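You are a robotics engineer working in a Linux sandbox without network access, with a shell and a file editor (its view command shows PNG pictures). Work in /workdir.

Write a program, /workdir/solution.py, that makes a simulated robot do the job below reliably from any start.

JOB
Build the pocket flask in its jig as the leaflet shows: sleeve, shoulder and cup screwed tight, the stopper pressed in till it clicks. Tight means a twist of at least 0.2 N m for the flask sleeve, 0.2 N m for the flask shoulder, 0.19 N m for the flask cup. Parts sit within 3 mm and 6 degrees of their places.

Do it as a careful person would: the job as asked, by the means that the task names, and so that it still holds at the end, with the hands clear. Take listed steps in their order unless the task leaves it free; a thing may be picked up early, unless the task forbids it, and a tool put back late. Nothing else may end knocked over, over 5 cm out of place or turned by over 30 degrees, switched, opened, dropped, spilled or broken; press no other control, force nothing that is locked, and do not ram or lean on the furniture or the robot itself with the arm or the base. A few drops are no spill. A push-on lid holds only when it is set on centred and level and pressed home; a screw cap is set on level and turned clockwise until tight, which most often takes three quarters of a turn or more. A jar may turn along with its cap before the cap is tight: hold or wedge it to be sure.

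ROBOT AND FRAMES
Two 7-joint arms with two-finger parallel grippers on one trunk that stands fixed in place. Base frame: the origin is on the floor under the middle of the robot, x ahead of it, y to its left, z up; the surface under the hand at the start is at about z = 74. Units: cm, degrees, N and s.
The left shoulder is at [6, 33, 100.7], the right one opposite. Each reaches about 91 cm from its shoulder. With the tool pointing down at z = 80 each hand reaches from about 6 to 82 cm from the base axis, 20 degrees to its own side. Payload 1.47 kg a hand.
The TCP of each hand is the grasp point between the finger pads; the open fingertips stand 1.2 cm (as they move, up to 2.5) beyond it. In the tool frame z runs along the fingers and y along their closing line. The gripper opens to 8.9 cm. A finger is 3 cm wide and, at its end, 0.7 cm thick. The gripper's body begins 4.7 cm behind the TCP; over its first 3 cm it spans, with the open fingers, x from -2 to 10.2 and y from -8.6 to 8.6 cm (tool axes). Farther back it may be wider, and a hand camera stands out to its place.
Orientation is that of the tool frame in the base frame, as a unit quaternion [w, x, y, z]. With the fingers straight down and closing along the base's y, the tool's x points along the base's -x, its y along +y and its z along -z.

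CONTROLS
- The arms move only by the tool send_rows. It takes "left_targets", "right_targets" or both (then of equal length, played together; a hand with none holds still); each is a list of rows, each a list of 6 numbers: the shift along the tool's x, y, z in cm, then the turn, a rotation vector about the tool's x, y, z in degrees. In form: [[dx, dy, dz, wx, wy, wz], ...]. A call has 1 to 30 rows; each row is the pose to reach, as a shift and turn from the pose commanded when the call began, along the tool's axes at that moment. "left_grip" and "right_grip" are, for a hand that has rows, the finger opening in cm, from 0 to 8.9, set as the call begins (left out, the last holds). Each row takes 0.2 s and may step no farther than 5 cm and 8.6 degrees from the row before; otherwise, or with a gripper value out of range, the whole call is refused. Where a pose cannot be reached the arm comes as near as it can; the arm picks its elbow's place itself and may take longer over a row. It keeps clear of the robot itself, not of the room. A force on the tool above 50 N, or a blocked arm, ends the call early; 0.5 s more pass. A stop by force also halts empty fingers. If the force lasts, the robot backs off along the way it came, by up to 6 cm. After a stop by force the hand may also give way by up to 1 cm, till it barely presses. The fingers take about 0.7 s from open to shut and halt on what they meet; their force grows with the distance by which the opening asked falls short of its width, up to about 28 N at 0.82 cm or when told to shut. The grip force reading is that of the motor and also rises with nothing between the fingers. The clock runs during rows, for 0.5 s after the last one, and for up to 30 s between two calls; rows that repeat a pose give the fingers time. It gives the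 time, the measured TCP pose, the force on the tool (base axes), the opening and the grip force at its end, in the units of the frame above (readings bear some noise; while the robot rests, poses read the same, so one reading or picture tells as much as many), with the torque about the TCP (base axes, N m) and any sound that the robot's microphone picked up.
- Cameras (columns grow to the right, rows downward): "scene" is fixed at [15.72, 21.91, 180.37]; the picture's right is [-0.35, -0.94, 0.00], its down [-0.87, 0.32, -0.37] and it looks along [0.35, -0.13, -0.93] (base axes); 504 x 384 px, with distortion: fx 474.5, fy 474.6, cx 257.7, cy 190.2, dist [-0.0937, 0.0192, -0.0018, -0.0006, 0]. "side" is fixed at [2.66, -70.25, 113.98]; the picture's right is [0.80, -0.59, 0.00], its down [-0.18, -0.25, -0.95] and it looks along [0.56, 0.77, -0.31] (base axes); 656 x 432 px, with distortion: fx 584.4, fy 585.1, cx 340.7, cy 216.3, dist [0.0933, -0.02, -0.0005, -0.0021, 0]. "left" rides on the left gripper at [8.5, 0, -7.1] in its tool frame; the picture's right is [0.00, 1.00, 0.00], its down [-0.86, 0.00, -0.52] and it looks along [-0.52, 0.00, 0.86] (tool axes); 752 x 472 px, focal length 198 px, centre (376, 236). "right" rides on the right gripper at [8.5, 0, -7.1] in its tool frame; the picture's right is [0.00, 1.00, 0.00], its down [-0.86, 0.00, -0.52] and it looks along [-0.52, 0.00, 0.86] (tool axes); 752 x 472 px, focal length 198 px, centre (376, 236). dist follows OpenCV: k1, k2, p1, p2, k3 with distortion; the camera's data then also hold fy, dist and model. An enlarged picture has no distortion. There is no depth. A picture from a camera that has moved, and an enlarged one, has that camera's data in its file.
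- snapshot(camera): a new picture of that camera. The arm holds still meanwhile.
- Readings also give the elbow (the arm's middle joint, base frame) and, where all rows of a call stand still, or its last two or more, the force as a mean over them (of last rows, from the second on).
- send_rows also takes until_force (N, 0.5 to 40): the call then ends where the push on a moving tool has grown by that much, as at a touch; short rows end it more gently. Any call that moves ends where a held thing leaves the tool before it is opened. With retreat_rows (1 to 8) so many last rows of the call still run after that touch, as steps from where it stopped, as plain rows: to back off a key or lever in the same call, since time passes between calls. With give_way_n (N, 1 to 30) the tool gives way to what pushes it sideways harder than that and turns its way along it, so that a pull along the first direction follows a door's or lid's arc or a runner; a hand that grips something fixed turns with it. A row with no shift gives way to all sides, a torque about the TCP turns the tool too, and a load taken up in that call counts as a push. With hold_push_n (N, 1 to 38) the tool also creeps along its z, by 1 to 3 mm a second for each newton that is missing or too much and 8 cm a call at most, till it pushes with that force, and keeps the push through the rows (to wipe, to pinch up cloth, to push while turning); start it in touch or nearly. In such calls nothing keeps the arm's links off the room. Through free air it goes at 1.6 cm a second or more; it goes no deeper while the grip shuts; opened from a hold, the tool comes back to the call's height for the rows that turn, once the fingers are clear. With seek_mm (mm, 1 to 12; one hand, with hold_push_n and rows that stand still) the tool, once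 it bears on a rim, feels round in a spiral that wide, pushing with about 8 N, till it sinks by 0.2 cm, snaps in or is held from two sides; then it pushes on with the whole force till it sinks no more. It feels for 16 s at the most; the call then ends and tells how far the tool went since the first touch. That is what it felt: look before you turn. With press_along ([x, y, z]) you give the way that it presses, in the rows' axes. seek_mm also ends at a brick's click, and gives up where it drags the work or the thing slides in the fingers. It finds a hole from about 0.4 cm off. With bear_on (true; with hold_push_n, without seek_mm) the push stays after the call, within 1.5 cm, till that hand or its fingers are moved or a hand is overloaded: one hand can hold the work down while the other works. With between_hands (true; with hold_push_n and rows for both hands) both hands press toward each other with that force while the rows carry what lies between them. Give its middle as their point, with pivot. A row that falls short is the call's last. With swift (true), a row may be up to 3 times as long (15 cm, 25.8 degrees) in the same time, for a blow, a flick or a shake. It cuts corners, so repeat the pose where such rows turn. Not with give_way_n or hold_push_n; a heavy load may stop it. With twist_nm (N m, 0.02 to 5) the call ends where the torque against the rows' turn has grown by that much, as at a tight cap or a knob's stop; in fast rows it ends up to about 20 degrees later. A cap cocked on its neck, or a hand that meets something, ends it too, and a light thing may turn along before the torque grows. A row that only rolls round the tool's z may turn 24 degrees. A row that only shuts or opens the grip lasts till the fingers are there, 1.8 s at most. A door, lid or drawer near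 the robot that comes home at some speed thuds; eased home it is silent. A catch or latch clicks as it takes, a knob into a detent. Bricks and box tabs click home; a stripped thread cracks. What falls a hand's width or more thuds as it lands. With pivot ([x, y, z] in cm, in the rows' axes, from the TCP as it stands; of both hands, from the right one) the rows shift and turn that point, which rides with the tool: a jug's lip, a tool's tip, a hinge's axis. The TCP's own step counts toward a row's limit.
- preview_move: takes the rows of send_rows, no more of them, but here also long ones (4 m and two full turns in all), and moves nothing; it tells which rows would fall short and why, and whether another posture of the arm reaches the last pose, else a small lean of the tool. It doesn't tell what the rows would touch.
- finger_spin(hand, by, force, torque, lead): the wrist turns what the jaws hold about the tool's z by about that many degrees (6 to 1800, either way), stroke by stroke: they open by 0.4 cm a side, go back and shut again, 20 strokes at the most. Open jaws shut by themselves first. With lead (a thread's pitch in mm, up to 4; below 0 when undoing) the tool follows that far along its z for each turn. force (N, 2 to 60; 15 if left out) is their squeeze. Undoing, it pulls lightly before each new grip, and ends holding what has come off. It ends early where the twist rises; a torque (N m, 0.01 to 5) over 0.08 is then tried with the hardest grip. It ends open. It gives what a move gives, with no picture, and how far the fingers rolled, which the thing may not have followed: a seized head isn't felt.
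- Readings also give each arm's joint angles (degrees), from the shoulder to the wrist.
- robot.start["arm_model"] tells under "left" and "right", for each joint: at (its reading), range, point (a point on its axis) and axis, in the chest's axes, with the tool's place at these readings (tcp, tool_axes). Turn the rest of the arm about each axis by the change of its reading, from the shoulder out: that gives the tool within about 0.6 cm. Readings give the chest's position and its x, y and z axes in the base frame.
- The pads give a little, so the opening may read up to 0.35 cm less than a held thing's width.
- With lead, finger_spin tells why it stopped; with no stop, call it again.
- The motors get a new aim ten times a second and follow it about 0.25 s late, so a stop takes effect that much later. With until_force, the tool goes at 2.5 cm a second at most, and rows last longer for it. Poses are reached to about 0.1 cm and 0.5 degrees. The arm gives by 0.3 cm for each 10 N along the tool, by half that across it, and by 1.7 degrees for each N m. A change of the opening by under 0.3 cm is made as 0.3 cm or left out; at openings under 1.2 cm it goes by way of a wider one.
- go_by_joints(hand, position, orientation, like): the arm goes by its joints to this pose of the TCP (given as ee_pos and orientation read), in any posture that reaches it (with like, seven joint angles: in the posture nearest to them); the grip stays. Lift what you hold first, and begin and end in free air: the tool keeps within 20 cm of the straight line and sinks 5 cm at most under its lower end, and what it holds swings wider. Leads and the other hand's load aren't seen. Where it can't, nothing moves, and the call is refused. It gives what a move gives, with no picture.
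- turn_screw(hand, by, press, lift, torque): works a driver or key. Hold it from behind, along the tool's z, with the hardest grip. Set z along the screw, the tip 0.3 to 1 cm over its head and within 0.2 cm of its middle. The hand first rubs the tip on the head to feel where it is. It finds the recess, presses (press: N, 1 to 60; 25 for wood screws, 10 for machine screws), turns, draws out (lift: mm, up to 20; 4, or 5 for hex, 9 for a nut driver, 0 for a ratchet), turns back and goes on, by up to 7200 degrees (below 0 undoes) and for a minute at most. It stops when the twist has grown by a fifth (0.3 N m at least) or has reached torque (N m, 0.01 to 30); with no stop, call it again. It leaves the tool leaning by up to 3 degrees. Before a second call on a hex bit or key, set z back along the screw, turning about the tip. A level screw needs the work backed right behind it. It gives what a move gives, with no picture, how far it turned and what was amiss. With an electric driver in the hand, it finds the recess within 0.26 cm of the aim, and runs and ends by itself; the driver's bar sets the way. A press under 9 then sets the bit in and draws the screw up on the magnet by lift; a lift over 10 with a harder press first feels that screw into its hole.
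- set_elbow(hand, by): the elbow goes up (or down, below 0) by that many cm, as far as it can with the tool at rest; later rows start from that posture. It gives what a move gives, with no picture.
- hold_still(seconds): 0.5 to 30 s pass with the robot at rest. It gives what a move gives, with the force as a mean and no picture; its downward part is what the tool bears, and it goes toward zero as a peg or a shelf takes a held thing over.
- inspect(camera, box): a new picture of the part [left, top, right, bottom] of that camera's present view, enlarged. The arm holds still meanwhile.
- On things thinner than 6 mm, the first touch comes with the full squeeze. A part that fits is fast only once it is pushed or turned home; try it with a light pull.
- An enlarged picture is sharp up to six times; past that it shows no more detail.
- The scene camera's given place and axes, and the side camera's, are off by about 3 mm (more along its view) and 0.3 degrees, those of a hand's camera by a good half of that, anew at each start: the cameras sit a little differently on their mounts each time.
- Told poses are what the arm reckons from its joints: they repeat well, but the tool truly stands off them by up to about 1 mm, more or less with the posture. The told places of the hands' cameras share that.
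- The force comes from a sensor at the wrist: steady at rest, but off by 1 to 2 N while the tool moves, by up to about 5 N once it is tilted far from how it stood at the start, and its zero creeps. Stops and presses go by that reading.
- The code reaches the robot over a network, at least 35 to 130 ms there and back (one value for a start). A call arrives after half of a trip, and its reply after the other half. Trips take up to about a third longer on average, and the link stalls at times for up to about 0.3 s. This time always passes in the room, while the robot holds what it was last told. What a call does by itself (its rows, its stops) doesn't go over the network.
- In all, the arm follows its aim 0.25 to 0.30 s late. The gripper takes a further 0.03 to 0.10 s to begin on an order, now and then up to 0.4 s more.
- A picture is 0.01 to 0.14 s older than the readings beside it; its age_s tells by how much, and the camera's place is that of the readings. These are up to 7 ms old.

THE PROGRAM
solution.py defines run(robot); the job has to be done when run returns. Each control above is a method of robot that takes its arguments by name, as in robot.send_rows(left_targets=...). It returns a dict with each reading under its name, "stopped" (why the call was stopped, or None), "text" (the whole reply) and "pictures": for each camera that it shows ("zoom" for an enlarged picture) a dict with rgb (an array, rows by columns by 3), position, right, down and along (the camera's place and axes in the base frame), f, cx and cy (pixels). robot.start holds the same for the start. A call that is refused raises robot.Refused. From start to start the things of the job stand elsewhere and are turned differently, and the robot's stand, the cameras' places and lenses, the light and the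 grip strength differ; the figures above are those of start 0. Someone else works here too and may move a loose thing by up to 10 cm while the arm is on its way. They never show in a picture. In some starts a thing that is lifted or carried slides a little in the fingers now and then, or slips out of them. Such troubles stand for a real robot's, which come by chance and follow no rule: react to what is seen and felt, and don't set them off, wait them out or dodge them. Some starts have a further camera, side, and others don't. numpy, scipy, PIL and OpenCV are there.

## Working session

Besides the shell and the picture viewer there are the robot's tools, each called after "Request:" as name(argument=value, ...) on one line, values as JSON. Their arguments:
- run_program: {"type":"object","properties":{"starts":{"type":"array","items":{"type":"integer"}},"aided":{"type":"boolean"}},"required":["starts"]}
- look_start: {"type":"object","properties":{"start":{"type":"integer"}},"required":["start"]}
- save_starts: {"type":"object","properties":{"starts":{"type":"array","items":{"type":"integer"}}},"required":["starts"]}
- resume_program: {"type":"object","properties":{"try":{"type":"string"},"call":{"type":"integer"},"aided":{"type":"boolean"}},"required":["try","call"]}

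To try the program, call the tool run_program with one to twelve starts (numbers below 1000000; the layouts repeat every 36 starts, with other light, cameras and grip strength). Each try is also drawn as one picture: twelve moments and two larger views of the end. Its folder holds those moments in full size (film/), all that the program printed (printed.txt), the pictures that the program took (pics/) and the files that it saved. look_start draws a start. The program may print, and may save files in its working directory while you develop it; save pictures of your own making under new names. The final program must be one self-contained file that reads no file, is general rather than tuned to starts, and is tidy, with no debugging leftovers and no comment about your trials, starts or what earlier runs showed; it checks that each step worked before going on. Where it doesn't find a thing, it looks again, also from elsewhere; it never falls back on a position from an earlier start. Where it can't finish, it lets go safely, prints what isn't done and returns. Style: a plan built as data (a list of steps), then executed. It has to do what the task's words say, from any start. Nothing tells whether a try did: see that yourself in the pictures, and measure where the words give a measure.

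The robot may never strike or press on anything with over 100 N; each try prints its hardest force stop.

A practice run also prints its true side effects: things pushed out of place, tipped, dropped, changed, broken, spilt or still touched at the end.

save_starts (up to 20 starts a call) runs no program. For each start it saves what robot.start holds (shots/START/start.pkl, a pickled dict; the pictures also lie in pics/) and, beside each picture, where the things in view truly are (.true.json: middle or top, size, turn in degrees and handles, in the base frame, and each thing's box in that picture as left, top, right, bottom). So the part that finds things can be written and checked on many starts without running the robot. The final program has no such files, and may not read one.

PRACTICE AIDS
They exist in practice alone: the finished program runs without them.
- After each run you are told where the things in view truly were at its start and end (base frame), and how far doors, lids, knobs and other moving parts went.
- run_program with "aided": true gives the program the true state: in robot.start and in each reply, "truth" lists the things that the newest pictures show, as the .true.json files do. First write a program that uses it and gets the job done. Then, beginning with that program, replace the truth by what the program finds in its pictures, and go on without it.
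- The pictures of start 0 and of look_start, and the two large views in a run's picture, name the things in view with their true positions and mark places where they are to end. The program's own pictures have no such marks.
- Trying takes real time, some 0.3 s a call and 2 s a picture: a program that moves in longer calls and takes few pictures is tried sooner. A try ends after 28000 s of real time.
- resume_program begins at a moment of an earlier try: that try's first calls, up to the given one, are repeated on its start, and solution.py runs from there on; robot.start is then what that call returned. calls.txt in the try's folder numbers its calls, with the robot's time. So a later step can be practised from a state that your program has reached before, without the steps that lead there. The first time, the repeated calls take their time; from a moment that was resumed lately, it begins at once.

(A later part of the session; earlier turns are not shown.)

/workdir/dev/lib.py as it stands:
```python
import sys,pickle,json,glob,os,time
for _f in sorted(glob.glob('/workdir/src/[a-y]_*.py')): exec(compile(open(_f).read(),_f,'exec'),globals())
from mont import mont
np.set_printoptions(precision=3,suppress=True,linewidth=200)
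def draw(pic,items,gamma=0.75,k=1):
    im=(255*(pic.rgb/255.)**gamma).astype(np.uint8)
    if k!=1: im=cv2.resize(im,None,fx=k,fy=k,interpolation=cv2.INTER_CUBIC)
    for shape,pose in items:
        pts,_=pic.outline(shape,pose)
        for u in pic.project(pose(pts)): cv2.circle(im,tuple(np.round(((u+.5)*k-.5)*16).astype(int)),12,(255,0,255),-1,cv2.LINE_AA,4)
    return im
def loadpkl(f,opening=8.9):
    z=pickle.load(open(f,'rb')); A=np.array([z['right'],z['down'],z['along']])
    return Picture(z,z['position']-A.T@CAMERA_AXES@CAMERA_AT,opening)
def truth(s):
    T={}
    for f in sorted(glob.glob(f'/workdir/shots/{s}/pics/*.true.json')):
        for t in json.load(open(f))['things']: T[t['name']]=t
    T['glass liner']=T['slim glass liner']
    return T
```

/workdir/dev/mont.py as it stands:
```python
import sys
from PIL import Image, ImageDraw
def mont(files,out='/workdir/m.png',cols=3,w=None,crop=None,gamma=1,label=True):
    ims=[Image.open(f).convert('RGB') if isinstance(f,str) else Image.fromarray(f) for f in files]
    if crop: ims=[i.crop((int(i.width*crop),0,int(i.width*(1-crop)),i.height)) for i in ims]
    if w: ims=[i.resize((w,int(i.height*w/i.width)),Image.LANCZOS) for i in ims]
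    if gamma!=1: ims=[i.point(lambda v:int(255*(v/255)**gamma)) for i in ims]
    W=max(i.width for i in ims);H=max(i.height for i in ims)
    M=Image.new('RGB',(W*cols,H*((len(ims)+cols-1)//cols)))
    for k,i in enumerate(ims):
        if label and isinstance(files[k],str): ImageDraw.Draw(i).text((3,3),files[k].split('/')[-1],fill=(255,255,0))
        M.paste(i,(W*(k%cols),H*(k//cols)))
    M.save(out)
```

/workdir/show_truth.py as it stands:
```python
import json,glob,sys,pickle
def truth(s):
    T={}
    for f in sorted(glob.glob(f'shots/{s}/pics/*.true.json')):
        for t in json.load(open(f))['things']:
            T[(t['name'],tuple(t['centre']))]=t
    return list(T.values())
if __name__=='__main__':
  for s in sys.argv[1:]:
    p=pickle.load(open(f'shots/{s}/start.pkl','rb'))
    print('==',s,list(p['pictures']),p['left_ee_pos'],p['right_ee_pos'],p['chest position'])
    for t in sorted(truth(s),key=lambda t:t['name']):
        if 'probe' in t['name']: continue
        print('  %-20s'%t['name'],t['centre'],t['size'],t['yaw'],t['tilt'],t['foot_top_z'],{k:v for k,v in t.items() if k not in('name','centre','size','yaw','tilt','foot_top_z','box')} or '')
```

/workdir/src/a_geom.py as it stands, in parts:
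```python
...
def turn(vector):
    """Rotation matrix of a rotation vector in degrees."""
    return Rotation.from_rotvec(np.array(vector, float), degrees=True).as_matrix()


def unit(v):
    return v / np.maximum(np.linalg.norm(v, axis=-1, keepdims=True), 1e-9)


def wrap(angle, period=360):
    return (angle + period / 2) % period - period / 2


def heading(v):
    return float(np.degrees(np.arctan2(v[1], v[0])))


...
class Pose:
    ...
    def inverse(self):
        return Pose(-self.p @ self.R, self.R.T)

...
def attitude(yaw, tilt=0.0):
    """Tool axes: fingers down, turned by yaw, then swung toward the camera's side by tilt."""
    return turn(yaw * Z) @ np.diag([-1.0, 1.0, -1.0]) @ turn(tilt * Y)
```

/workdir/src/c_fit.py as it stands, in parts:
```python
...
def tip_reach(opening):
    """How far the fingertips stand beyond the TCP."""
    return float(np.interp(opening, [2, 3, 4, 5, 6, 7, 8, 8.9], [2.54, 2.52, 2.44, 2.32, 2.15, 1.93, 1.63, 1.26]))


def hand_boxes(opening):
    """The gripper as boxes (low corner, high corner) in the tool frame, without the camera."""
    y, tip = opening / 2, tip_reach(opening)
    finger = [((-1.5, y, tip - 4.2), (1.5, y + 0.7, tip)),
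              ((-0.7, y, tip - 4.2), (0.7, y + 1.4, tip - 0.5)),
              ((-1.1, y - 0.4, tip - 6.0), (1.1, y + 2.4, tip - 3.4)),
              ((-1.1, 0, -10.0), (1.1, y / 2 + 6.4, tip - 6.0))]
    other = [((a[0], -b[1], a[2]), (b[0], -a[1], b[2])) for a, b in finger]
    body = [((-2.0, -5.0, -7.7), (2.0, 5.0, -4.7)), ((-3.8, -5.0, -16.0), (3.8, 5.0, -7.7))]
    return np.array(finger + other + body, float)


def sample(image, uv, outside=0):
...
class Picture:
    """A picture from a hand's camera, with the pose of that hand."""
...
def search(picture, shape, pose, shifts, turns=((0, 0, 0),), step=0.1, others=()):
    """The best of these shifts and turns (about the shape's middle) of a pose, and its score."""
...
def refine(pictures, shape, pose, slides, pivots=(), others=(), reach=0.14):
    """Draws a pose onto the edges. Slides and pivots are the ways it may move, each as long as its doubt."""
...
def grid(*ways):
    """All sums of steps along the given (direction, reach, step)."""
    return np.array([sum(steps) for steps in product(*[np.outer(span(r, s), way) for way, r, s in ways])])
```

View /workdir/m.png

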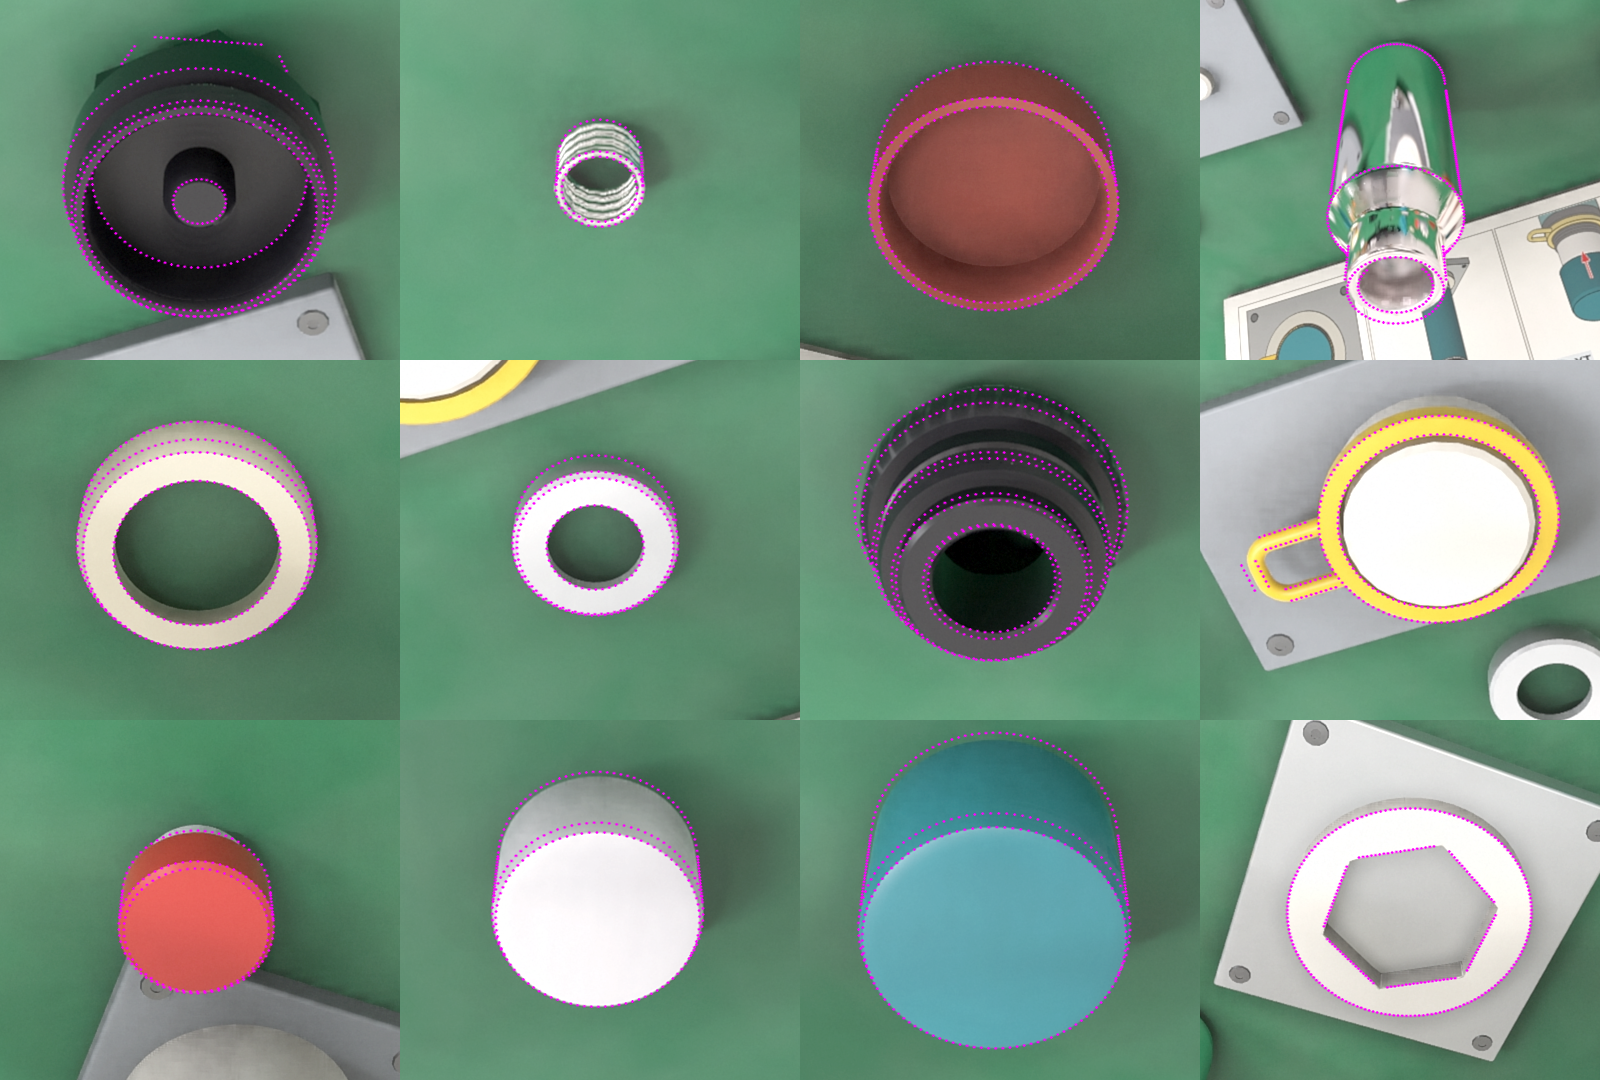

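```bash
cd /workdir/src; cat > f_arm.py <<'E'
# ---------------------------------------------------------------- the arms

class Trouble(Exception):
    """A step did not go as meant; it may be tried again."""


class Lost(Trouble):
    """The part is no longer between the fingers."""


class Arm:
    def __init__(self, robot, side):
        self.robot, self.side = robot, side
        self.sign = 1 if side == "left" else -1
        self.shoulder = np.array(robot.start["arm_model"][side]["point"][0]) + robot.start["chest position"]
        self.reading = robot.start
        self.aim = self.pose        # the pose last commanded, from which rows are counted
        self.yaw, self.tilt = wrap(heading(-self.aim.R[:, 0])), 0.0

    @property
    def pose(self):
        w, x, y, z = self.reading[self.side + "_orientation"]
        return Pose(np.array(self.reading[self.side + "_ee_pos"]), Rotation.from_quat([x, y, z, w]).as_matrix())

    @property
    def opening(self):
        return self.reading[self.side + "_gripper_width"]

    @property
    def force(self):
        return np.array(self.reading.get(self.side + "_mean force", self.reading[self.side + "_force"]))

    def rows(self, poses):
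        steps = [self.aim.inverse @ pose for pose in poses]
        return [np.r_[s.p, Rotation.from_matrix(s.R).as_rotvec(degrees=True)].tolist() for s in steps]

    def send(self, poses, grip=None, **options):
        """Plays poses as rows; returns why the call was stopped, if it was."""
        options[self.side + "_targets"] = self.rows(poses)
        if grip is not None:
            options[self.side + "_grip"] = float(np.clip(grip, 0, 8.9))
        self.reading = self.robot.send_rows(**options)
        stopped = self.reading["stopped"]
        self.aim, now = poses[-1], self.pose
        astray = stopped or "hold_push_n" in options or np.linalg.norm(now.p - self.aim.p) > 0.3
        trust = 1.0 if astray else 0.25 if np.linalg.norm(self.force) < 3 else 0.0
        twist = Rotation.from_matrix(now.R @ self.aim.R.T).as_rotvec(degrees=True)
        self.aim = Pose(self.aim.p + trust * (now.p - self.aim.p), turn(trust * twist) @ self.aim.R)
        return stopped

    def path(self, stops, step=4.0):
        """Poses along straight lines through the stops, each given as (place, yaw, tilt)."""
        poses, last = [], np.r_[self.aim.p, self.yaw, self.tilt]
        for place, yaw, tilt in stops:
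            goal = np.r_[place, yaw, tilt]
            way = goal - last
            count = max(1, int(np.ceil(max(np.linalg.norm(way[:3]) / step, np.linalg.norm(way[3:]) / 7.5))))
            poses += [last + way * (k + 1) / count for k in range(count)]
            last = goal
        return poses

    def move(self, *stops, grip=None, step=4.0):
        states = self.path(stops, step)
        states += states[-1:] * 2
        for first in range(0, len(states), 30):
            chunk = states[first:first + 30]
            stopped = self.send([Pose(s[:3], attitude(*s[3:])) for s in chunk], grip)
            if stopped:
                raise Trouble(stopped)
            self.yaw, self.tilt = chunk[-1][3:]

    def grip(self, opening, rows=4):
        self.send([self.aim] * rows, opening)

    def look(self, point=None, radius=None):
        """A picture from the hand's camera: all it sees, or enlarged round a ball at this point."""
        if point is None:
            self.reading = self.robot.snapshot(camera=self.side)
            return Picture(self.reading["pictures"][self.side], self.pose.p, self.opening)
        local = CAMERA_AXES @ (self.pose.inverse(point) - CAMERA_AT)
        stretch = np.linalg.norm(local) / local[2]
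        half = np.clip(FOCAL * radius * stretch / local[2], 40, 235) * MIDDLE / MIDDLE[1]
        middle = np.clip(MIDDLE + FOCAL * local[:2] / local[2], half, 2 * MIDDLE - half)
        self.reading = self.robot.inspect(camera=self.side, box=[int(v) for v in np.r_[middle - half, middle + half]])
        return Picture(self.reading["pictures"]["zoom"], self.pose.p, self.opening)


E
cd ../dev; cat > spy.py <<'E'
import pickle, time
np.set_printoptions(precision=3,suppress=True,linewidth=220)
def log(*a):
    with open('log.txt','a') as f: print(*a,file=f)
class Spy:
    def __init__(s,robot):
        s._r=robot; s.Refused=robot.Refused; s.start=robot.start; s.n=0; s.k=0; s.truth={}
        s._keep('start',{},robot.start)
    def _keep(s,name,k,r):
        d={a:b for a,b in r.items() if a!='pictures'}
        d['pictures']={c:{a:b for a,b in p.items() if a!='rgb'} for c,p in r.get('pictures',{}).items()}
        for t in r.get('truth') or []: s.truth[t['name']]=t
        with open('trace.pkl','ab') as f: pickle.dump((s.n,name,k,d),f)
    def __getattr__(s,name):
        def call(**k):
            r=getattr(s._r,name)(**k); s.n+=1; s._keep(name,k,r); return r
        return call
E
cat > build.sh <<'E'
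#!/bin/bash
# usage: build.sh tail.py
cd /workdir; cat src/[a-y]_*.py dev/spy.py "$1" > solution.py; python3 -m py_compile solution.py
E
chmod +x build.sh
cat > e1.py <<'E'
from PIL import Image
def run(robot):
    robot=Spy(robot); T=robot.truth; T['glass liner']=T['slim glass liner']
    L,R=Arm(robot,'left'),Arm(robot,'right')
    sc=robot.start['pictures']['side']
    def side(c,rad,nm):
        d=c-sc['position']; z=d@sc['along']; x=d@sc['right']/z; y=d@sc['down']/z; r2=x*x+y*y; s=1+sc['dist'][0]*r2+sc['dist'][1]*r2*r2
        u=sc['cx']+sc['f']*x*s; v=sc['cy']+sc['f']*y*s; hh=max(36,sc['f']*rad/z); hw=hh*656/432
        u=np.clip(u,hw,656-hw); v=np.clip(v,hh,432-hh)
        z=robot.inspect(camera='side',box=[int(u-hw),int(v-hh),int(u+hw),int(v+hh)])['pictures']['zoom']
        pickle.dump(dict(z,c=c),open(nm+'.pkl','wb')); Image.fromarray(z['rgb']).save(nm+'.png')
    view=sc['position']+42*unit(sc['along']*[1,1,0])+[0,0,-3]
    vy=heading(sc['along']); log(view,vy)
    for A in (R,L):
        o=L if A is R else R
        o.move(([38,o.sign*36,104],o.sign*20,0))
        at=view if A is R else np.array([40,-10,108.])
        vy=heading(at-sc['position'])
        if A is R:
            for w in (8.9,5,2):
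                A.move((at+[0,0,-6],vy-180,0),grip=w); A.grip(w); side(at,9,f'grip{w}')
            A.move((at+[0,0,-8],vy-90,0),grip=5); side(at+[0,0,0],11,f'gripside')
            p=np.array([45,-20,90.])
            for k in range(4):
                p=p+[3*(-1)**k,4*(k//2*2-1),0]; A.move((p,-90,0)); e=[A.pose.p-p]
                for i in range(3):
                    A.reading=robot.hold_still(seconds=0.5); e.append(A.pose.p-p)
                log('settle',*e)
        for S,tipz in ((FOOT,1.1),(SPRING,1.0),(CUSHION,1.0),(SPACER,0.3),(SEAL,0.25),(SHOULDER,.8),(RING,.1),(STOPPER,1.4),(BEAKER,1),(CUP,1.5),(LINER,7.5)):
            t=T[S.name]; c=np.array([*t['centre'][:2],74.])
            if S is RING: c+=[0,1.05,1.95]
            if (c[1]>2)!=(A is L): continue
            w=2*S.radius if S is not SHOULDER else 5.76
            yaw=A.sign*90 if S in (RING,LINER) else A.sign*20
            if S is SPRING: yaw=A.sign*60
            g=c+[0,0,tipz+tip_reach(w)]
            A.move((np.r_[g[:2],100],yaw,0),(g+[0,0,7],yaw,0),grip=w+1.6)
            pic=A.look(c+[0,0,S.height/2],max(S.height/2,S.radius)+1.5)
            pose=Pose(c,turn((t['yaw']+30*(S is FOOT))*Z))
            f=refine([pic],S,search(pic,S,pose,grid((X,.6,.1),(Y,.6,.1)))[0],[X,Y,.2*Z])
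            g[:2]=f.pose.p[:2]
            A.move((g+[0,0,2],yaw,0),(g,yaw,0),step=1.5)
            A.grip(w-0.9); log(S.name,f.pose.p-c,f.match,'width',A.opening,A.reading[A.side+'_grip_force'],A.force)
            inh=Pose(g,attitude(yaw)).inverse@Pose(np.r_[g[:2],c[2]])
            try:
                A.move((np.r_[g[:2],100],yaw,0))
                A.look(A.pose(inh([0,0,S.height/2])),S.radius+1.5)
                y0=vy-180 if A is R else vy+180
                for k,(yy,tt) in enumerate(((y0,0),(y0-A.sign*90,0),(y0,40))):
                    A.move((at,yy,tt)); side(A.pose(inh([0,0,S.height/2])),max(S.radius,S.height/2)+.5,S.name.replace(' ','_')+f'_{k}')
                A.move((np.r_[g[:2],100],yaw,0),(g+[0,0,3],yaw,0)); A.move((g+[0,0,.05],yaw,0),step=1)
            except Trouble as e: log('trouble',e)
            A.grip(w+1.6); A.move((np.r_[g[:2],100],yaw,0))
E
./build.sh dev/e1.py; cd ..; python3 show_truth.py 13 35 | cut -c1-60; python3 -c "
import pickle
for s in (0,11,12,13,3,4): p=pickle.load(open(f'shots/{s}/start.pkl','rb'))['pictures']['side']; print(s,p['position'],p['along'],p['f'])"
```

```text
== 13 ['scene', 'right', 'left', 'side'] [44.03, 14.38, 102.
  carrying ring        [57.5, -20.6, 76.3] [7.9, 5.8, 0.6] -
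  flask cup            [64.2, 2.3, 76.0] [5.6, 5.6, 4.0] 134
  flask foot           [34.5, 23.9, 75.6] [5.8, 5.8, 3.2] 10
  flask shoulder       [51.4, -5.9, 76.0] [5.8, 5.8, 4.0] -5
  flask sleeve         [50.7, 30.4, 76.9] [5.9, 5.9, 13.4] 1
  flask stopper        [41.3, -6.8, 75.3] [3.2, 3.2, 2.6] 94
  foot spring          [47.5, -18.7, 74.8] [2.1, 2.0, 1.6] 8
  inner beaker         [41.8, -32.8, 75.3] [4.5, 4.5, 2.6] -
  leaflet              [81.8, 1.9, 87.3] [42.0, 19.3, 26.5] 
  liner cushion        [59.6, 13.2, 75.1] [5.2, 5.2, 2.2] 78
  neck seal            [33.9, -11.9, 74.4] [3.7, 3.7, 0.9] -
  slim glass liner     [64.8, -7.4, 80.2] [4.6, 4.6, 12.5] -
  spacer ring          [36.7, 13.5, 74.6] [5.2, 5.2, 1.2] 67
  test flask           [59.5, -50.0, 83.9] [5.8, 5.8, 18.6] 
== 35 ['scene', 'right', 'left', 'side'] [40.91, 21.74, 109.
  carrying ring        [57.5, -20.6, 76.3] [7.9, 5.8, 0.6] -
  flask cup            [31.8, -21.6, 76.0] [5.6, 5.6, 4.0] -
  flask foot           [47.0, 47.0, 75.6] [5.8, 5.8, 3.2] 12
  flask shoulder       [38.3, 17.2, 76.0] [5.8, 5.8, 4.0] -4
  flask sleeve         [39.7, 36.6, 76.9] [5.9, 5.9, 13.4] -
  flask stopper        [53.3, 14.6, 75.3] [3.2, 3.2, 2.6] -4
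  foot spring          [54.0, -12.5, 75.6] [2.1, 2.0, 1.6] -
  inner beaker         [66.8, -13.2, 75.3] [4.5, 4.5, 2.6] 1
  liner cushion        [62.6, 4.7, 75.1] [5.2, 5.2, 2.2] -18
  neck seal            [47.2, 11.7, 74.4] [3.7, 3.7, 0.9] 11
  slim glass liner     [44.0, -7.9, 80.2] [4.6, 4.6, 12.5] 1
  spacer ring          [41.0, 27.5, 74.6] [5.2, 5.2, 1.2] 88
0 [  2.66 -70.25 113.98] [ 0.5649  0.7656 -0.3078] 584.4
11 [ 26.57 -80.15 105.79] [ 0.1843  0.958  -0.2197] 584.4
12 [ 20.92 -77.46 116.34] [ 0.2393  0.8869 -0.3953] 569.0
13 [ 22.6  -83.11 108.12] [ 0.2245  0.9352 -0.2737] 584.4
3 [ 15.45 -80.3  113.44] [ 0.3117  0.8878 -0.3386] 531.8
4 [ -6.38 -72.79 114.12] [ 0.6438  0.7021 -0.3042] 584.4
```

```bash
cd /workdir; sed -i "s/view=sc\['position'\]+42\*unit(sc\['along'\]\*\[1,1,0\])+\[0,0,-3\]/view=np.array([40,-35,102.])/; s/np.array(\[40,-10,108.\])/np.array([44,-10,102.])/" dev/e1.py; dev/build.sh dev/e1.py; python3 show_truth.py 11 | cut -c1-60
```

```text
== 11 ['scene', 'right', 'left', 'side'] [37.86, 10.03, 106.
  carrying ring        [57.5, -20.6, 76.3] [7.9, 5.8, 0.6] -
  flask cup            [40.7, -22.8, 76.0] [5.6, 5.6, 4.0] 1
  flask foot           [52.4, -4.6, 75.6] [5.8, 5.8, 3.2] -1
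  flask shoulder       [38.8, -9.0, 76.0] [5.8, 5.8, 4.0] -8
  flask sleeve         [46.9, 34.5, 76.9] [5.9, 5.9, 13.4] -
  flask stopper        [58.6, -27.9, 75.3] [3.2, 3.2, 2.6] -
  foot spring          [65.5, 7.6, 74.8] [2.1, 2.0, 1.6] -12
  inner beaker         [31.3, -17.7, 75.3] [4.5, 4.5, 2.6] 3
  liner cushion        [41.0, 23.2, 75.1] [5.2, 5.2, 2.2] 21
  neck seal            [33.8, 15.2, 74.4] [3.7, 3.7, 0.9] 12
  slim glass liner     [64.5, -10.5, 80.2] [4.6, 4.6, 12.5] 
  spacer ring          [39.8, 5.2, 74.6] [5.2, 5.2, 1.2] -85
  test flask           [59.5, -50.0, 83.9] [5.8, 5.8, 18.6] 
```

Request:
run_program(starts=[11], aided=true)

```text
start 11: the program crashed; ended at 43 s after 30 calls; force stops 0; side effects: none; picture: runs/008_start11/film.png
truly, at the start (base frame, cm): flask foot middle [52.4, -4.6, 75.6], turned -175.0 degrees; foot spring middle [65.5, 7.6, 74.8], turned -127.0 degrees; liner cushion middle [41.0, 23.2, 75.1], turned 21.0 degrees; slim glass liner middle [64.5, -10.5, 80.2], turned -30.0 degrees; spacer ring middle [39.8, 5.2, 74.6], turned -85.0 degrees; neck seal middle [33.8, 15.2, 74.4], turned 128.0 degrees; carrying ring middle [57.5, -20.6, 76.3], turned -90.0 degrees; inner beaker middle [31.3, -17.7, 75.3], turned 36.0 degrees; flask sleeve middle [46.9, 34.5, 76.9], turned -36.0 degrees; flask shoulder middle [38.8, -9.0, 76.0], turned -80.0 degrees; flask stopper middle [58.6, -27.9, 75.3], turned -83.0 degrees; flask cup middle [40.7, -22.8, 76.0], turned 160.0 degrees; test flask middle [59.5, -50.0, 83.9], turned -90.0 degrees; temperature probe middle [48.7, -46.4, 74.7], turned 0.0 degrees; temperature probe middle [44.7, -47.6, 74.7], turned 0.0 degrees; temperature probe middle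 [40.7, -46.4, 74.7], turned 0.0 degrees
truly, at the end (base frame, cm): flask foot middle [52.4, -4.6, 75.6], turned -175.0 degrees; foot spring middle [65.5, 7.6, 74.8], turned -127.0 degrees; liner cushion middle [41.0, 23.2, 75.1], turned 21.0 degrees; slim glass liner middle [64.5, -10.5, 80.2], turned -30.0 degrees; spacer ring middle [39.8, 5.2, 74.6], turned -85.0 degrees; neck seal middle [33.8, 15.2, 74.4], turned 128.0 degrees; carrying ring middle [57.5, -20.6, 76.3], turned -90.0 degrees; inner beaker middle [31.3, -17.7, 75.3], turned 36.0 degrees; flask sleeve middle [46.9, 34.5, 76.9], turned -36.0 degrees; flask shoulder middle [38.8, -9.0, 76.0], turned -80.0 degrees; flask stopper middle [58.6, -27.9, 75.3], turned -83.0 degrees; flask cup middle [40.7, -22.8, 76.0], turned 160.0 degrees; leaflet middle [79.6, 8.9, 87.3], turned -89.0 degrees; sealed retail pack middle [90.5, -26.0, 84.5], turned -88.0 degrees; temperature probe middle [48.7, -46.4, 74.7], turned 0.0 degrees
Traceback (most recent call last):
  File "solution.py", line 493, in run
    pic=A.look(c+[0,0,S.height/2],max(S.height/2,S.radius)+1.5)
  File "solution.py", line 436, in look
    return Picture(self.reading["pictures"]["zoom"], self.pose.p, self.opening)
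                                                     ^^^^^^^^^
  File "solution.py", line 373, in pose
    w, x, y, z = self.reading[self.side + "_orientation"]
                 ~~~~~~~~~~~~^^^^^^^^^^^^^^^^^^^^^^^^^^^^
KeyError: 'right_orientation'
```

```bash
cd /workdir; cat runs/008_start11/log.txt; cat > dev/tr.py <<'E'
import pickle
def trace(run):
    out=[]
    with open(run+'/trace.pkl','rb') as f:
        while True:
            try: out.append(pickle.load(f))
            except EOFError: return out
E
cd dev; python3 -c "
from tr import *
T=trace('../runs/008_start11'); n,name,k,r=T[-1]; print(name,{a:b for a,b in r.items() if a!='truth'})
from mont import *
d='/workdir/runs/008_start11/'
mont([d+f'grip{k}.png' for k in (8.9,5,2,'side')],cols=2,gamma=.7)
"
```

```text
[ 40. -35. 102.] 79.11048013080917
settle [0.01 0.09 0.03] [0.   0.08 0.03] [0.   0.07 0.03] [0.   0.07 0.03]
settle [-0.02  0.07  0.07] [-0.02  0.07  0.07] [-0.02  0.07  0.07] [-0.02  0.07  0.07]
settle [0.   0.05 0.09] [0.   0.05 0.09] [0.   0.05 0.09] [0.   0.05 0.09]
settle [0.02 0.   0.05] [ 0.02 -0.02  0.05] [ 0.02 -0.02  0.05] [ 0.02 -0.02  0.05]
inspect {'stopped': None, 'text': '4.85 times; it has an f, cx and cy of its own', '4.85 times; it has an f, cx and cy of its own': '', 'pictures': {'zoom': {'position': array([44.35, -1.65, 91.4 ]), 'right': array([3.44e-01, 9.39e-01, 6.00e-04]), 'down': array([ 0.8027, -0.2944,  0.5187]), 'along': array([ 0.4873, -0.178 , -0.855 ]), 'f': 961.9, 'cx': 378.4, 'cy': 286.9, 'age_s': 0.042}}}
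```

View /workdir/m.png

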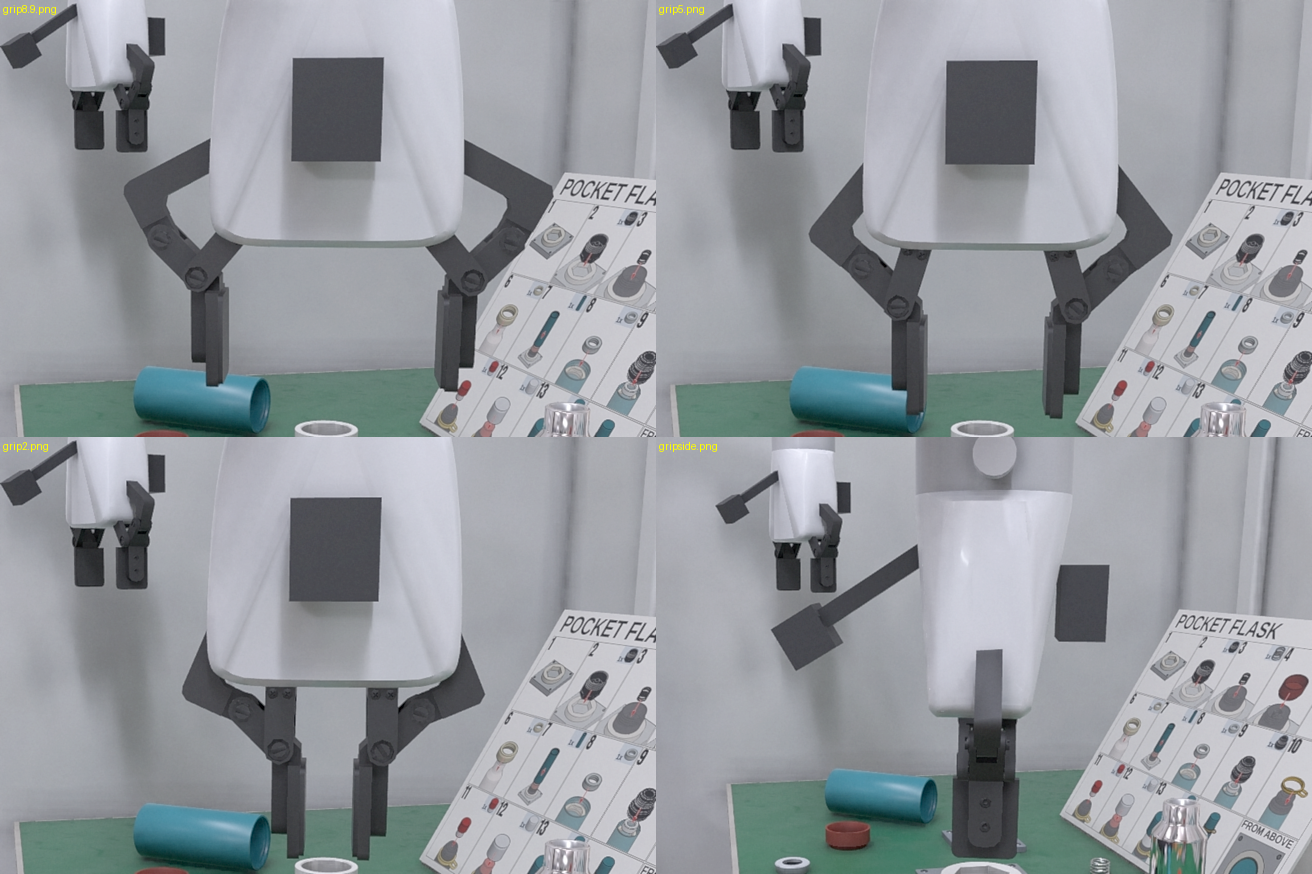

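```bash
cd /workdir; python3 - <<'E'
import re
s=open('src/f_arm.py').read()
s=s.replace('''            self.reading = self.robot.snapshot(camera=self.side)
            return Picture(self.reading["pictures"][self.side], self.pose.p, self.opening)''','''            return Picture(self.robot.snapshot(camera=self.side)["pictures"][self.side], self.pose.p, self.opening)''')
s=s.replace('''        self.reading = self.robot.inspect(camera=self.side, box=[int(v) for v in np.r_[middle - half, middle + half]])
        return Picture(self.reading["pictures"]["zoom"], self.pose.p, self.opening)''','''        reply = self.robot.inspect(camera=self.side, box=[int(v) for v in np.r_[middle - half, middle + half]])
        return Picture(reply["pictures"]["zoom"], self.pose.p, self.opening)''')
open('src/f_arm.py','w').write(s)
s=open('src/c_fit.py').read()
a=s.index('    y, tip = opening / 2'); b=s.index('    return np.array(finger')
s=s[:a]+'''    y, tip = opening / 2, tip_reach(opening)
    finger = [((-1.5, y, tip - 4.2), (1.5, y + 0.7, tip)),
              ((-0.7, y, tip - 4.2), (0.7, y + 1.45, tip - 1.0)),
              ((-1.5, y, -4.7), (1.5, y + 2.2, tip - 3.9)),
              ((-0.8, y, tip - 6.5), (0.8, y + 3.6, tip - 5.0)),
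              ((-0.8, y, -9.0), (0.8, 5.7 + opening / 2.9, tip - 6.2))]
    other = [((a[0], -b[1], a[2]), (b[0], -a[1], b[2])) for a, b in finger]
    body = [((-2.1, -5.1, -7.7), (2.1, 5.1, -4.7)), ((-2.9, -5.1, -11.0), (2.9, 5.1, -7.7)),
            ((-5.8, -1.8, -11.7), (0, 1.8, -7.9))]
'''+s[b:]
open('src/c_fit.py','w').write(s)
s=open('dev/e1.py').read()
a=s.index('        if A is R:\n'); b=s.index('        for S,tipz')
open('dev/e1.py','w').write(s[:a]+s[b:])
E
dev/build.sh dev/e1.py
```

```text
(no output)
```

Request:
run_program(starts=[11], aided=true)

```text
start 11: the program crashed; ended at 306 s after 148 calls; force stops 0; side effects: none; picture: runs/009_start11/film.png
truly, at the start (base frame, cm): flask foot middle [52.4, -4.6, 75.6], turned -175.0 degrees; foot spring middle [65.5, 7.6, 74.8], turned -127.0 degrees; liner cushion middle [41.0, 23.2, 75.1], turned 21.0 degrees; slim glass liner middle [64.5, -10.5, 80.2], turned -30.0 degrees; spacer ring middle [39.8, 5.2, 74.6], turned -85.0 degrees; neck seal middle [33.8, 15.2, 74.4], turned 128.0 degrees; carrying ring middle [57.5, -20.6, 76.3], turned -90.0 degrees; inner beaker middle [31.3, -17.7, 75.3], turned 36.0 degrees; flask sleeve middle [46.9, 34.5, 76.9], turned -36.0 degrees; flask shoulder middle [38.8, -9.0, 76.0], turned -80.0 degrees; flask stopper middle [58.6, -27.9, 75.3], turned -83.0 degrees; flask cup middle [40.7, -22.8, 76.0], turned 160.0 degrees; test flask middle [59.5, -50.0, 83.9], turned -90.0 degrees; temperature probe middle [48.7, -46.4, 74.7], turned 0.0 degrees; temperature probe middle [44.7, -47.6, 74.7], turned 0.0 degrees; temperature probe middle [40.7, -46.4, 74.7], turned 0.0 degrees
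truly, at the end (base frame, cm): flask foot middle [52.4, -4.4, 75.6], turned -174.0 degrees; foot spring middle [65.6, 7.7, 74.8], turned -119.0 degrees; liner cushion middle [41.6, 20.8, 75.1], turned 31.0 degrees; slim glass liner middle [64.6, -10.5, 80.2], turned -30.0 degrees; spacer ring middle [39.8, 5.2, 74.6], turned -85.0 degrees; neck seal middle [33.8, 15.2, 74.4], turned 128.0 degrees; carrying ring middle [57.5, -20.6, 76.2], turned -95.0 degrees; inner beaker middle [31.4, -17.5, 75.3], turned 36.0 degrees; flask sleeve middle [46.9, 34.5, 76.9], turned -36.0 degrees; flask shoulder middle [39.0, -8.8, 76.0], turned -77.0 degrees; flask stopper middle [58.6, -27.7, 75.3], turned -78.0 degrees; flask cup middle [40.9, -22.6, 76.0], turned 161.0 degrees; temperature probe middle [40.7, -46.4, 74.7], turned 0.0 degrees; temperature probe middle [32.7, -46.4, 74.7], turned 0.0 degrees; temperature probe middle [36.7, -47.6, 74.7], turned 0.0 degrees; temperature probe middle [44.7, -47.6, 74.7], turned 0.0 degrees
Traceback (most recent call last):
  File "solution.py", line 499, in run
    A.grip(w+1.6); A.move((np.r_[g[:2],100],yaw,0))
                   ~~~~~~^^^^^^^^^^^^^^^^^^^^^^^^^^
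  File "solution.py", line 422, in move
    raise Trouble(stopped)
<run_path>.Trouble: stopped in row 3 (left hand): the arm was blocked (forearm on something outside); the commanded pose is now the measured one
```

```bash
cd /workdir; cat runs/009_start11/log.txt; cd dev; python3 -c "
from tr import *
T=trace('../runs/009_start11')
for n,name,k,r in T[-16:]:
    if name=='send_rows': print(n,r['left_ee_pos'],r['left_joint angles'],r['left_elbow'],r['stopped'])
"
```

```text
[ 40. -35. 102.] 79.11048013080917
flask foot [0.175 0.189 0.   ] 0.7355371900826446 width 5.76 22.2 [ 0.24 -0.63  0.93]
flask shoulder [0.206 0.158 0.032] 0.6534296028880866 width 5.72 27.4 [0.14 0.22 0.54]
carrying ring [ 0.146 -0.087  0.041] 0.9077490774907749 width 5.8 24.2 [-0.22  0.1   0.69]
flask stopper [0.151 0.185 0.075] 0.8212290502793296 width 3.2 22.8 [0.06 0.06 0.68]
inner beaker [0.051 0.213 0.146] 0.7227272727272728 width 4.52 22.2 [0.03 0.39 0.78]
flask cup [0.128 0.205 0.074] 0.5848375451263538 width 5.56 27.5 [0.1  0.11 0.41]
glass liner [ 0.103 -0.316 -0.225] 0.5821727019498607 width 4.52 22.4 [0.06 0.17 0.77]
foot spring [ 0.192  0.12  -0.09 ] 0.6126126126126126 width 2.03 26.9 [ 0.07  0.04 -0.06]
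liner cushion [ 0.046 -0.056  0.157] 0.9713261648745519 width 4.48 4.8 [-0.23 -0.05  1.78]
trouble stopped in row 2 (left hand): the arm was blocked (forearm on something outside); the commanded pose is now the measured one
134 [41.0, 23.06, 77.32] [43.6, 4.2, -27.1, 150.9, 4.7, 25.6, -147.5] [12.6, 30.01, 129.61] None
135 [41.01, 23.02, 77.36] [43.6, 4.1, -27.0, 150.8, 4.7, 25.6, -147.6] [12.5, 30.1, 129.59] None
136 [41.0, 23.14, 99.93] [42.9, -23.8, -23.7, 132.8, -9.8, 69.5, -135.5] [2.0, 39.61, 129.4] None
138 [43.78, -7.95, 101.93] [44.9, 15.7, 2.9, 88.6, -1.0, 75.7, 109.1] [15.01, 23.73, 127.51] None
139 [43.95, -10.05, 101.95] [47.1, 19.3, 1.9, 83.4, -0.6, 77.2, 124.9] [15.8, 22.19, 126.6] None
141 [43.97, -10.01, 101.96] [38.2, 19.6, 13.0, 83.6, -4.4, 77.2, 37.5] [16.82, 23.0, 126.6] None
143 [43.88, -9.95, 101.84] [65.8, 60.0, -20.0, 23.0, -16.2, 123.4, 121.2] [19.0, 8.3, 111.1] None
145 [41.16, 20.83, 100.18] [91.4, -42.5, -57.1, 128.0, -33.1, 81.0, -96.7] [10.92, 50.61, 124.19] None
146 [41.2, 21.23, 100.35] [88.8, -40.2, -55.3, 128.3, -32.0, 80.1, -102.1] [10.0, 49.67, 125.0] stopped in row 2 (left hand): the arm was blocked (forearm on something outside); the commanded pose is now the measured one
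147 [41.21, 21.2, 100.35] [88.8, -40.2, -55.3, 128.2, -32.0, 80.1, -102.1] [10.0, 49.67, 125.0] None
148 [41.24, 21.74, 100.23] [85.1, -38.7, -53.8, 129.1, -30.3, 78.6, -106.2] [8.9, 49.21, 125.5] stopped in row 3 (left hand): the arm was blocked (forearm on something outside); the commanded pose is now the measured one
```

View /workdir/runs/009_start11/film.png

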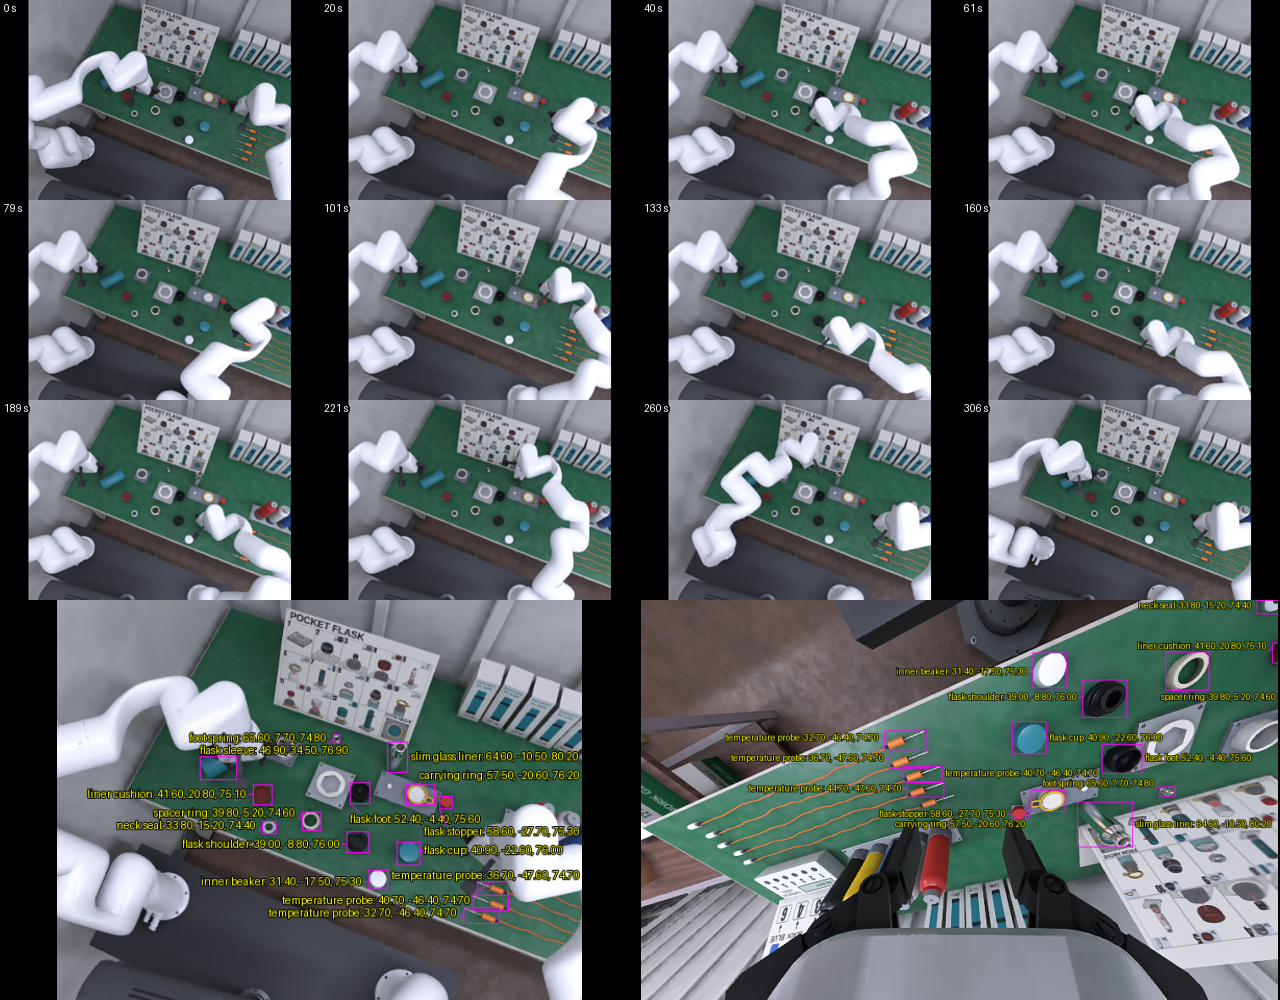

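```bash
cd /workdir/dev; cat > t2.py <<'E'
from lib import *
from tr import trace
def vert(pic,c,H,rr=3.3,s=62,z0=None):
    d=np.array([c[0],c[1],0])-pic['position']; d[2]=0; d/=np.linalg.norm(d); e=np.array([d[1],-d[0],0])
    lo=-.7 if z0 is None else z0; hi=lo+5.3
    a,z=np.meshgrid(np.arange(-rr,rr,1/s),np.arange(hi,lo,-1/s))
    P=np.array(c)+a[...,None]*e+(z[...,None]-H/2)*Z-pic['position']; zz=P@pic['along']
    uv=np.stack([pic['cx']+pic['f']*(P@pic['right'])/zz,pic['cy']+pic['f']*(P@pic['down'])/zz],-1).astype(np.float32)
    im=cv2.remap(pic['rgb'],uv[...,0],uv[...,1],cv2.INTER_CUBIC); im=(255*(im/255)**0.6).astype(np.uint8); ov=im.copy()
    for k in np.arange(np.ceil(lo*2)/2,hi,0.5):
        y=int(round((hi-k)*s)); cv2.line(ov,(0,y),(im.shape[1],y),(255,255,0) if k%1==0 else (0,255,255),1); cv2.putText(im,'%.1f'%k,(2,y-2),0,0.4,(255,0,0))
    for k in np.arange(-3,3.1,0.5):
        x=int(round((k+rr)*s)); cv2.line(ov,(x,0),(x,im.shape[0]),(255,255,0) if k%1==0 else (0,255,255),1)
    return (im*0.75+ov*0.25).astype(np.uint8)
d='/workdir/runs/009_start11/'; out=[]
for S in (FOOT,SHOULDER,STOPPER,BEAKER,CUP,CUSHION,SPRING,RING):
    p=pickle.load(open(d+S.name.replace(' ','_')+'_0.pkl','rb')); out.append(vert(p,p['c'],S.height))
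p=pickle.load(open(d+'glass_liner_0.pkl','rb')); out+= [vert(p,p['c'],12.5),vert(p,p['c'],12.5,z0=8)]
for S in (FOOT,SHOULDER,STOPPER,BEAKER,CUP,CUSHION):
    p=pickle.load(open(d+S.name.replace(' ','_')+'_2.pkl','rb')); out.append(vert(p,p['c'],S.height))
mont(out,cols=4)
T=trace(d)
for n,name,k,r in T[:75]:
    if name=='send_rows' and len(k.get('right_targets',[]))>5:
        S=np.array([6,-33,100.7]); E=np.array(r['right_elbow'])-S; P=np.array(r['right_ee_pos'])-S
        u=unit(P*[1,1,0]); print(n,r['right_ee_pos'],r['right_joint angles'],'elbow lateral %.1f'%(E@np.cross(Z,u)))
E
python3 t2.py
```

```text
2 [52.4, -4.64, 84.23] [80.5, 36.7, -57.1, 107.1, 36.8, 56.8, -152.8] elbow lateral 12.1
4 [52.64, -4.39, 77.3] [75.8, 43.7, -50.1, 107.5, 43.6, 50.2, -156.5] elbow lateral 12.9
6 [52.6, -4.37, 100.03] [84.5, 27.1, -66.1, 93.1, 25.3, 76.6, -145.4] elbow lateral 9.3
8 [40.0, -35.02, 102.05] [118.8, 40.8, -135.9, 132.0, 27.1, 80.9, -103.3] elbow lateral 15.7
10 [40.05, -34.98, 102.01] [154.2, 28.3, -161.5, 133.4, 9.0, 74.0, -175.0] elbow lateral 5.2
12 [40.04, -35.03, 102.02] [118.1, 28.2, -152.9, 136.9, 48.6, 89.5, -122.9] elbow lateral 9.5
14 [52.6, -4.33, 80.32] [164.6, -41.5, -125.7, 107.3, -42.0, 53.6, -101.0] elbow lateral -13.0
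17 [52.61, -4.39, 100.02] [156.1, -30.4, -108.8, 92.8, -29.4, 78.1, -109.1] elbow lateral -10.6
18 [38.79, -8.94, 84.04] [126.3, -14.9, -90.1, 139.4, -22.1, 42.8, -107.2] elbow lateral -7.6
20 [38.97, -8.81, 77.01] [152.6, -23.7, -119.4, 139.5, -38.1, 34.5, -96.1] elbow lateral -10.7
22 [38.99, -8.81, 99.95] [103.4, -26.6, -57.8, 123.9, -23.3, 72.6, -104.0] elbow lateral -11.5
24 [40.02, -35.03, 101.99] [56.9, -42.4, -45.5, 131.9, -28.9, 81.8, -49.1] elbow lateral -16.6
26 [40.04, -34.97, 101.96] [76.9, -59.4, -52.4, 129.8, -43.4, 94.6, -124.0] elbow lateral -23.9
28 [40.0, -35.01, 101.98] [49.5, -62.5, -59.5, 141.2, -13.9, 65.7, -66.4] elbow lateral -22.5
30 [39.0, -8.8, 80.06] [143.2, -20.5, -108.6, 139.5, -32.1, 38.4, -100.2] elbow lateral -9.8
33 [39.0, -8.92, 99.97] [105.0, -28.0, -58.6, 124.0, -25.0, 73.1, -102.5] elbow lateral -12.2
34 [57.47, -19.49, 85.16] [145.7, -31.8, -124.5, 110.0, -32.0, 55.2, -53.8] elbow lateral -10.8
36 [57.64, -19.59, 78.19] [150.4, -39.0, -131.3, 111.1, -39.5, 48.2, -49.5] elbow lateral -11.9
38 [57.64, -19.67, 99.96] [140.1, -22.1, -115.4, 97.0, -20.7, 74.3, -61.4] elbow lateral -7.9
40 [40.03, -35.03, 101.91] [126.3, 36.4, -140.8, 132.6, 22.8, 78.4, -98.7] elbow lateral 12.9
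42 [39.99, -35.0, 101.96] [154.4, 28.6, -161.7, 133.7, 9.1, 73.8, -175.3] elbow lateral 5.2
44 [40.02, -35.07, 101.97] [118.0, 28.1, -152.9, 137.0, 48.7, 89.5, -123.2] elbow lateral 9.5
46 [57.61, -19.66, 81.19] [148.0, -35.9, -128.1, 111.1, -36.3, 51.0, -51.0] elbow lateral -11.5
49 [57.63, -19.63, 99.98] [140.1, -22.3, -115.2, 96.9, -20.9, 74.4, -61.1] elbow lateral -8.0
50 [58.59, -27.89, 84.93] [128.0, -40.2, -112.8, 110.2, -43.3, 59.9, -125.6] elbow lateral -14.7
52 [58.75, -27.73, 77.88] [133.4, -46.3, -121.1, 111.1, -50.4, 53.2, -121.7] elbow lateral -15.4
54 [58.73, -27.67, 100.02] [123.7, -30.5, -101.9, 97.1, -30.8, 77.9, -132.8] elbow lateral -11.5
56 [39.99, -35.0, 101.99] [50.1, -38.3, -41.3, 132.5, -24.7, 79.4, -53.2] elbow lateral -14.2
58 [39.99, -34.96, 101.92] [70.0, -53.0, -50.9, 131.0, -38.4, 89.0, -129.3] elbow lateral -21.7
60 [40.05, -35.01, 101.99] [44.5, -55.5, -57.2, 141.4, -5.9, 64.4, -73.3] elbow lateral -19.6
62 [58.76, -27.71, 80.87] [128.2, -49.4, -111.9, 109.9, -54.1, 60.9, -119.8] elbow lateral -17.3
65 [58.69, -27.7, 100.0] [121.8, -38.6, -94.8, 96.1, -38.6, 82.3, -128.3] elbow lateral -14.5
66 [31.28, -17.73, 84.34] [85.7, -38.9, -58.2, 158.9, -42.4, 52.5, -96.9] elbow lateral -15.8
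68 [31.35, -17.47, 77.3] [99.3, -21.5, -77.1, 161.4, -44.0, 31.1, -97.4] elbow lateral -10.9
70 [31.42, -17.43, 100.01] [84.8, -48.8, -39.6, 141.0, -28.8, 81.9, -99.3] elbow lateral -17.5
72 [40.02, -35.03, 101.96] [55.1, -41.1, -44.3, 132.1, -27.9, 81.1, -49.8] elbow lateral -15.9
74 [40.01, -34.97, 101.98] [74.9, -57.6, -52.2, 130.0, -41.7, 92.9, -125.4] elbow lateral -23.4
```

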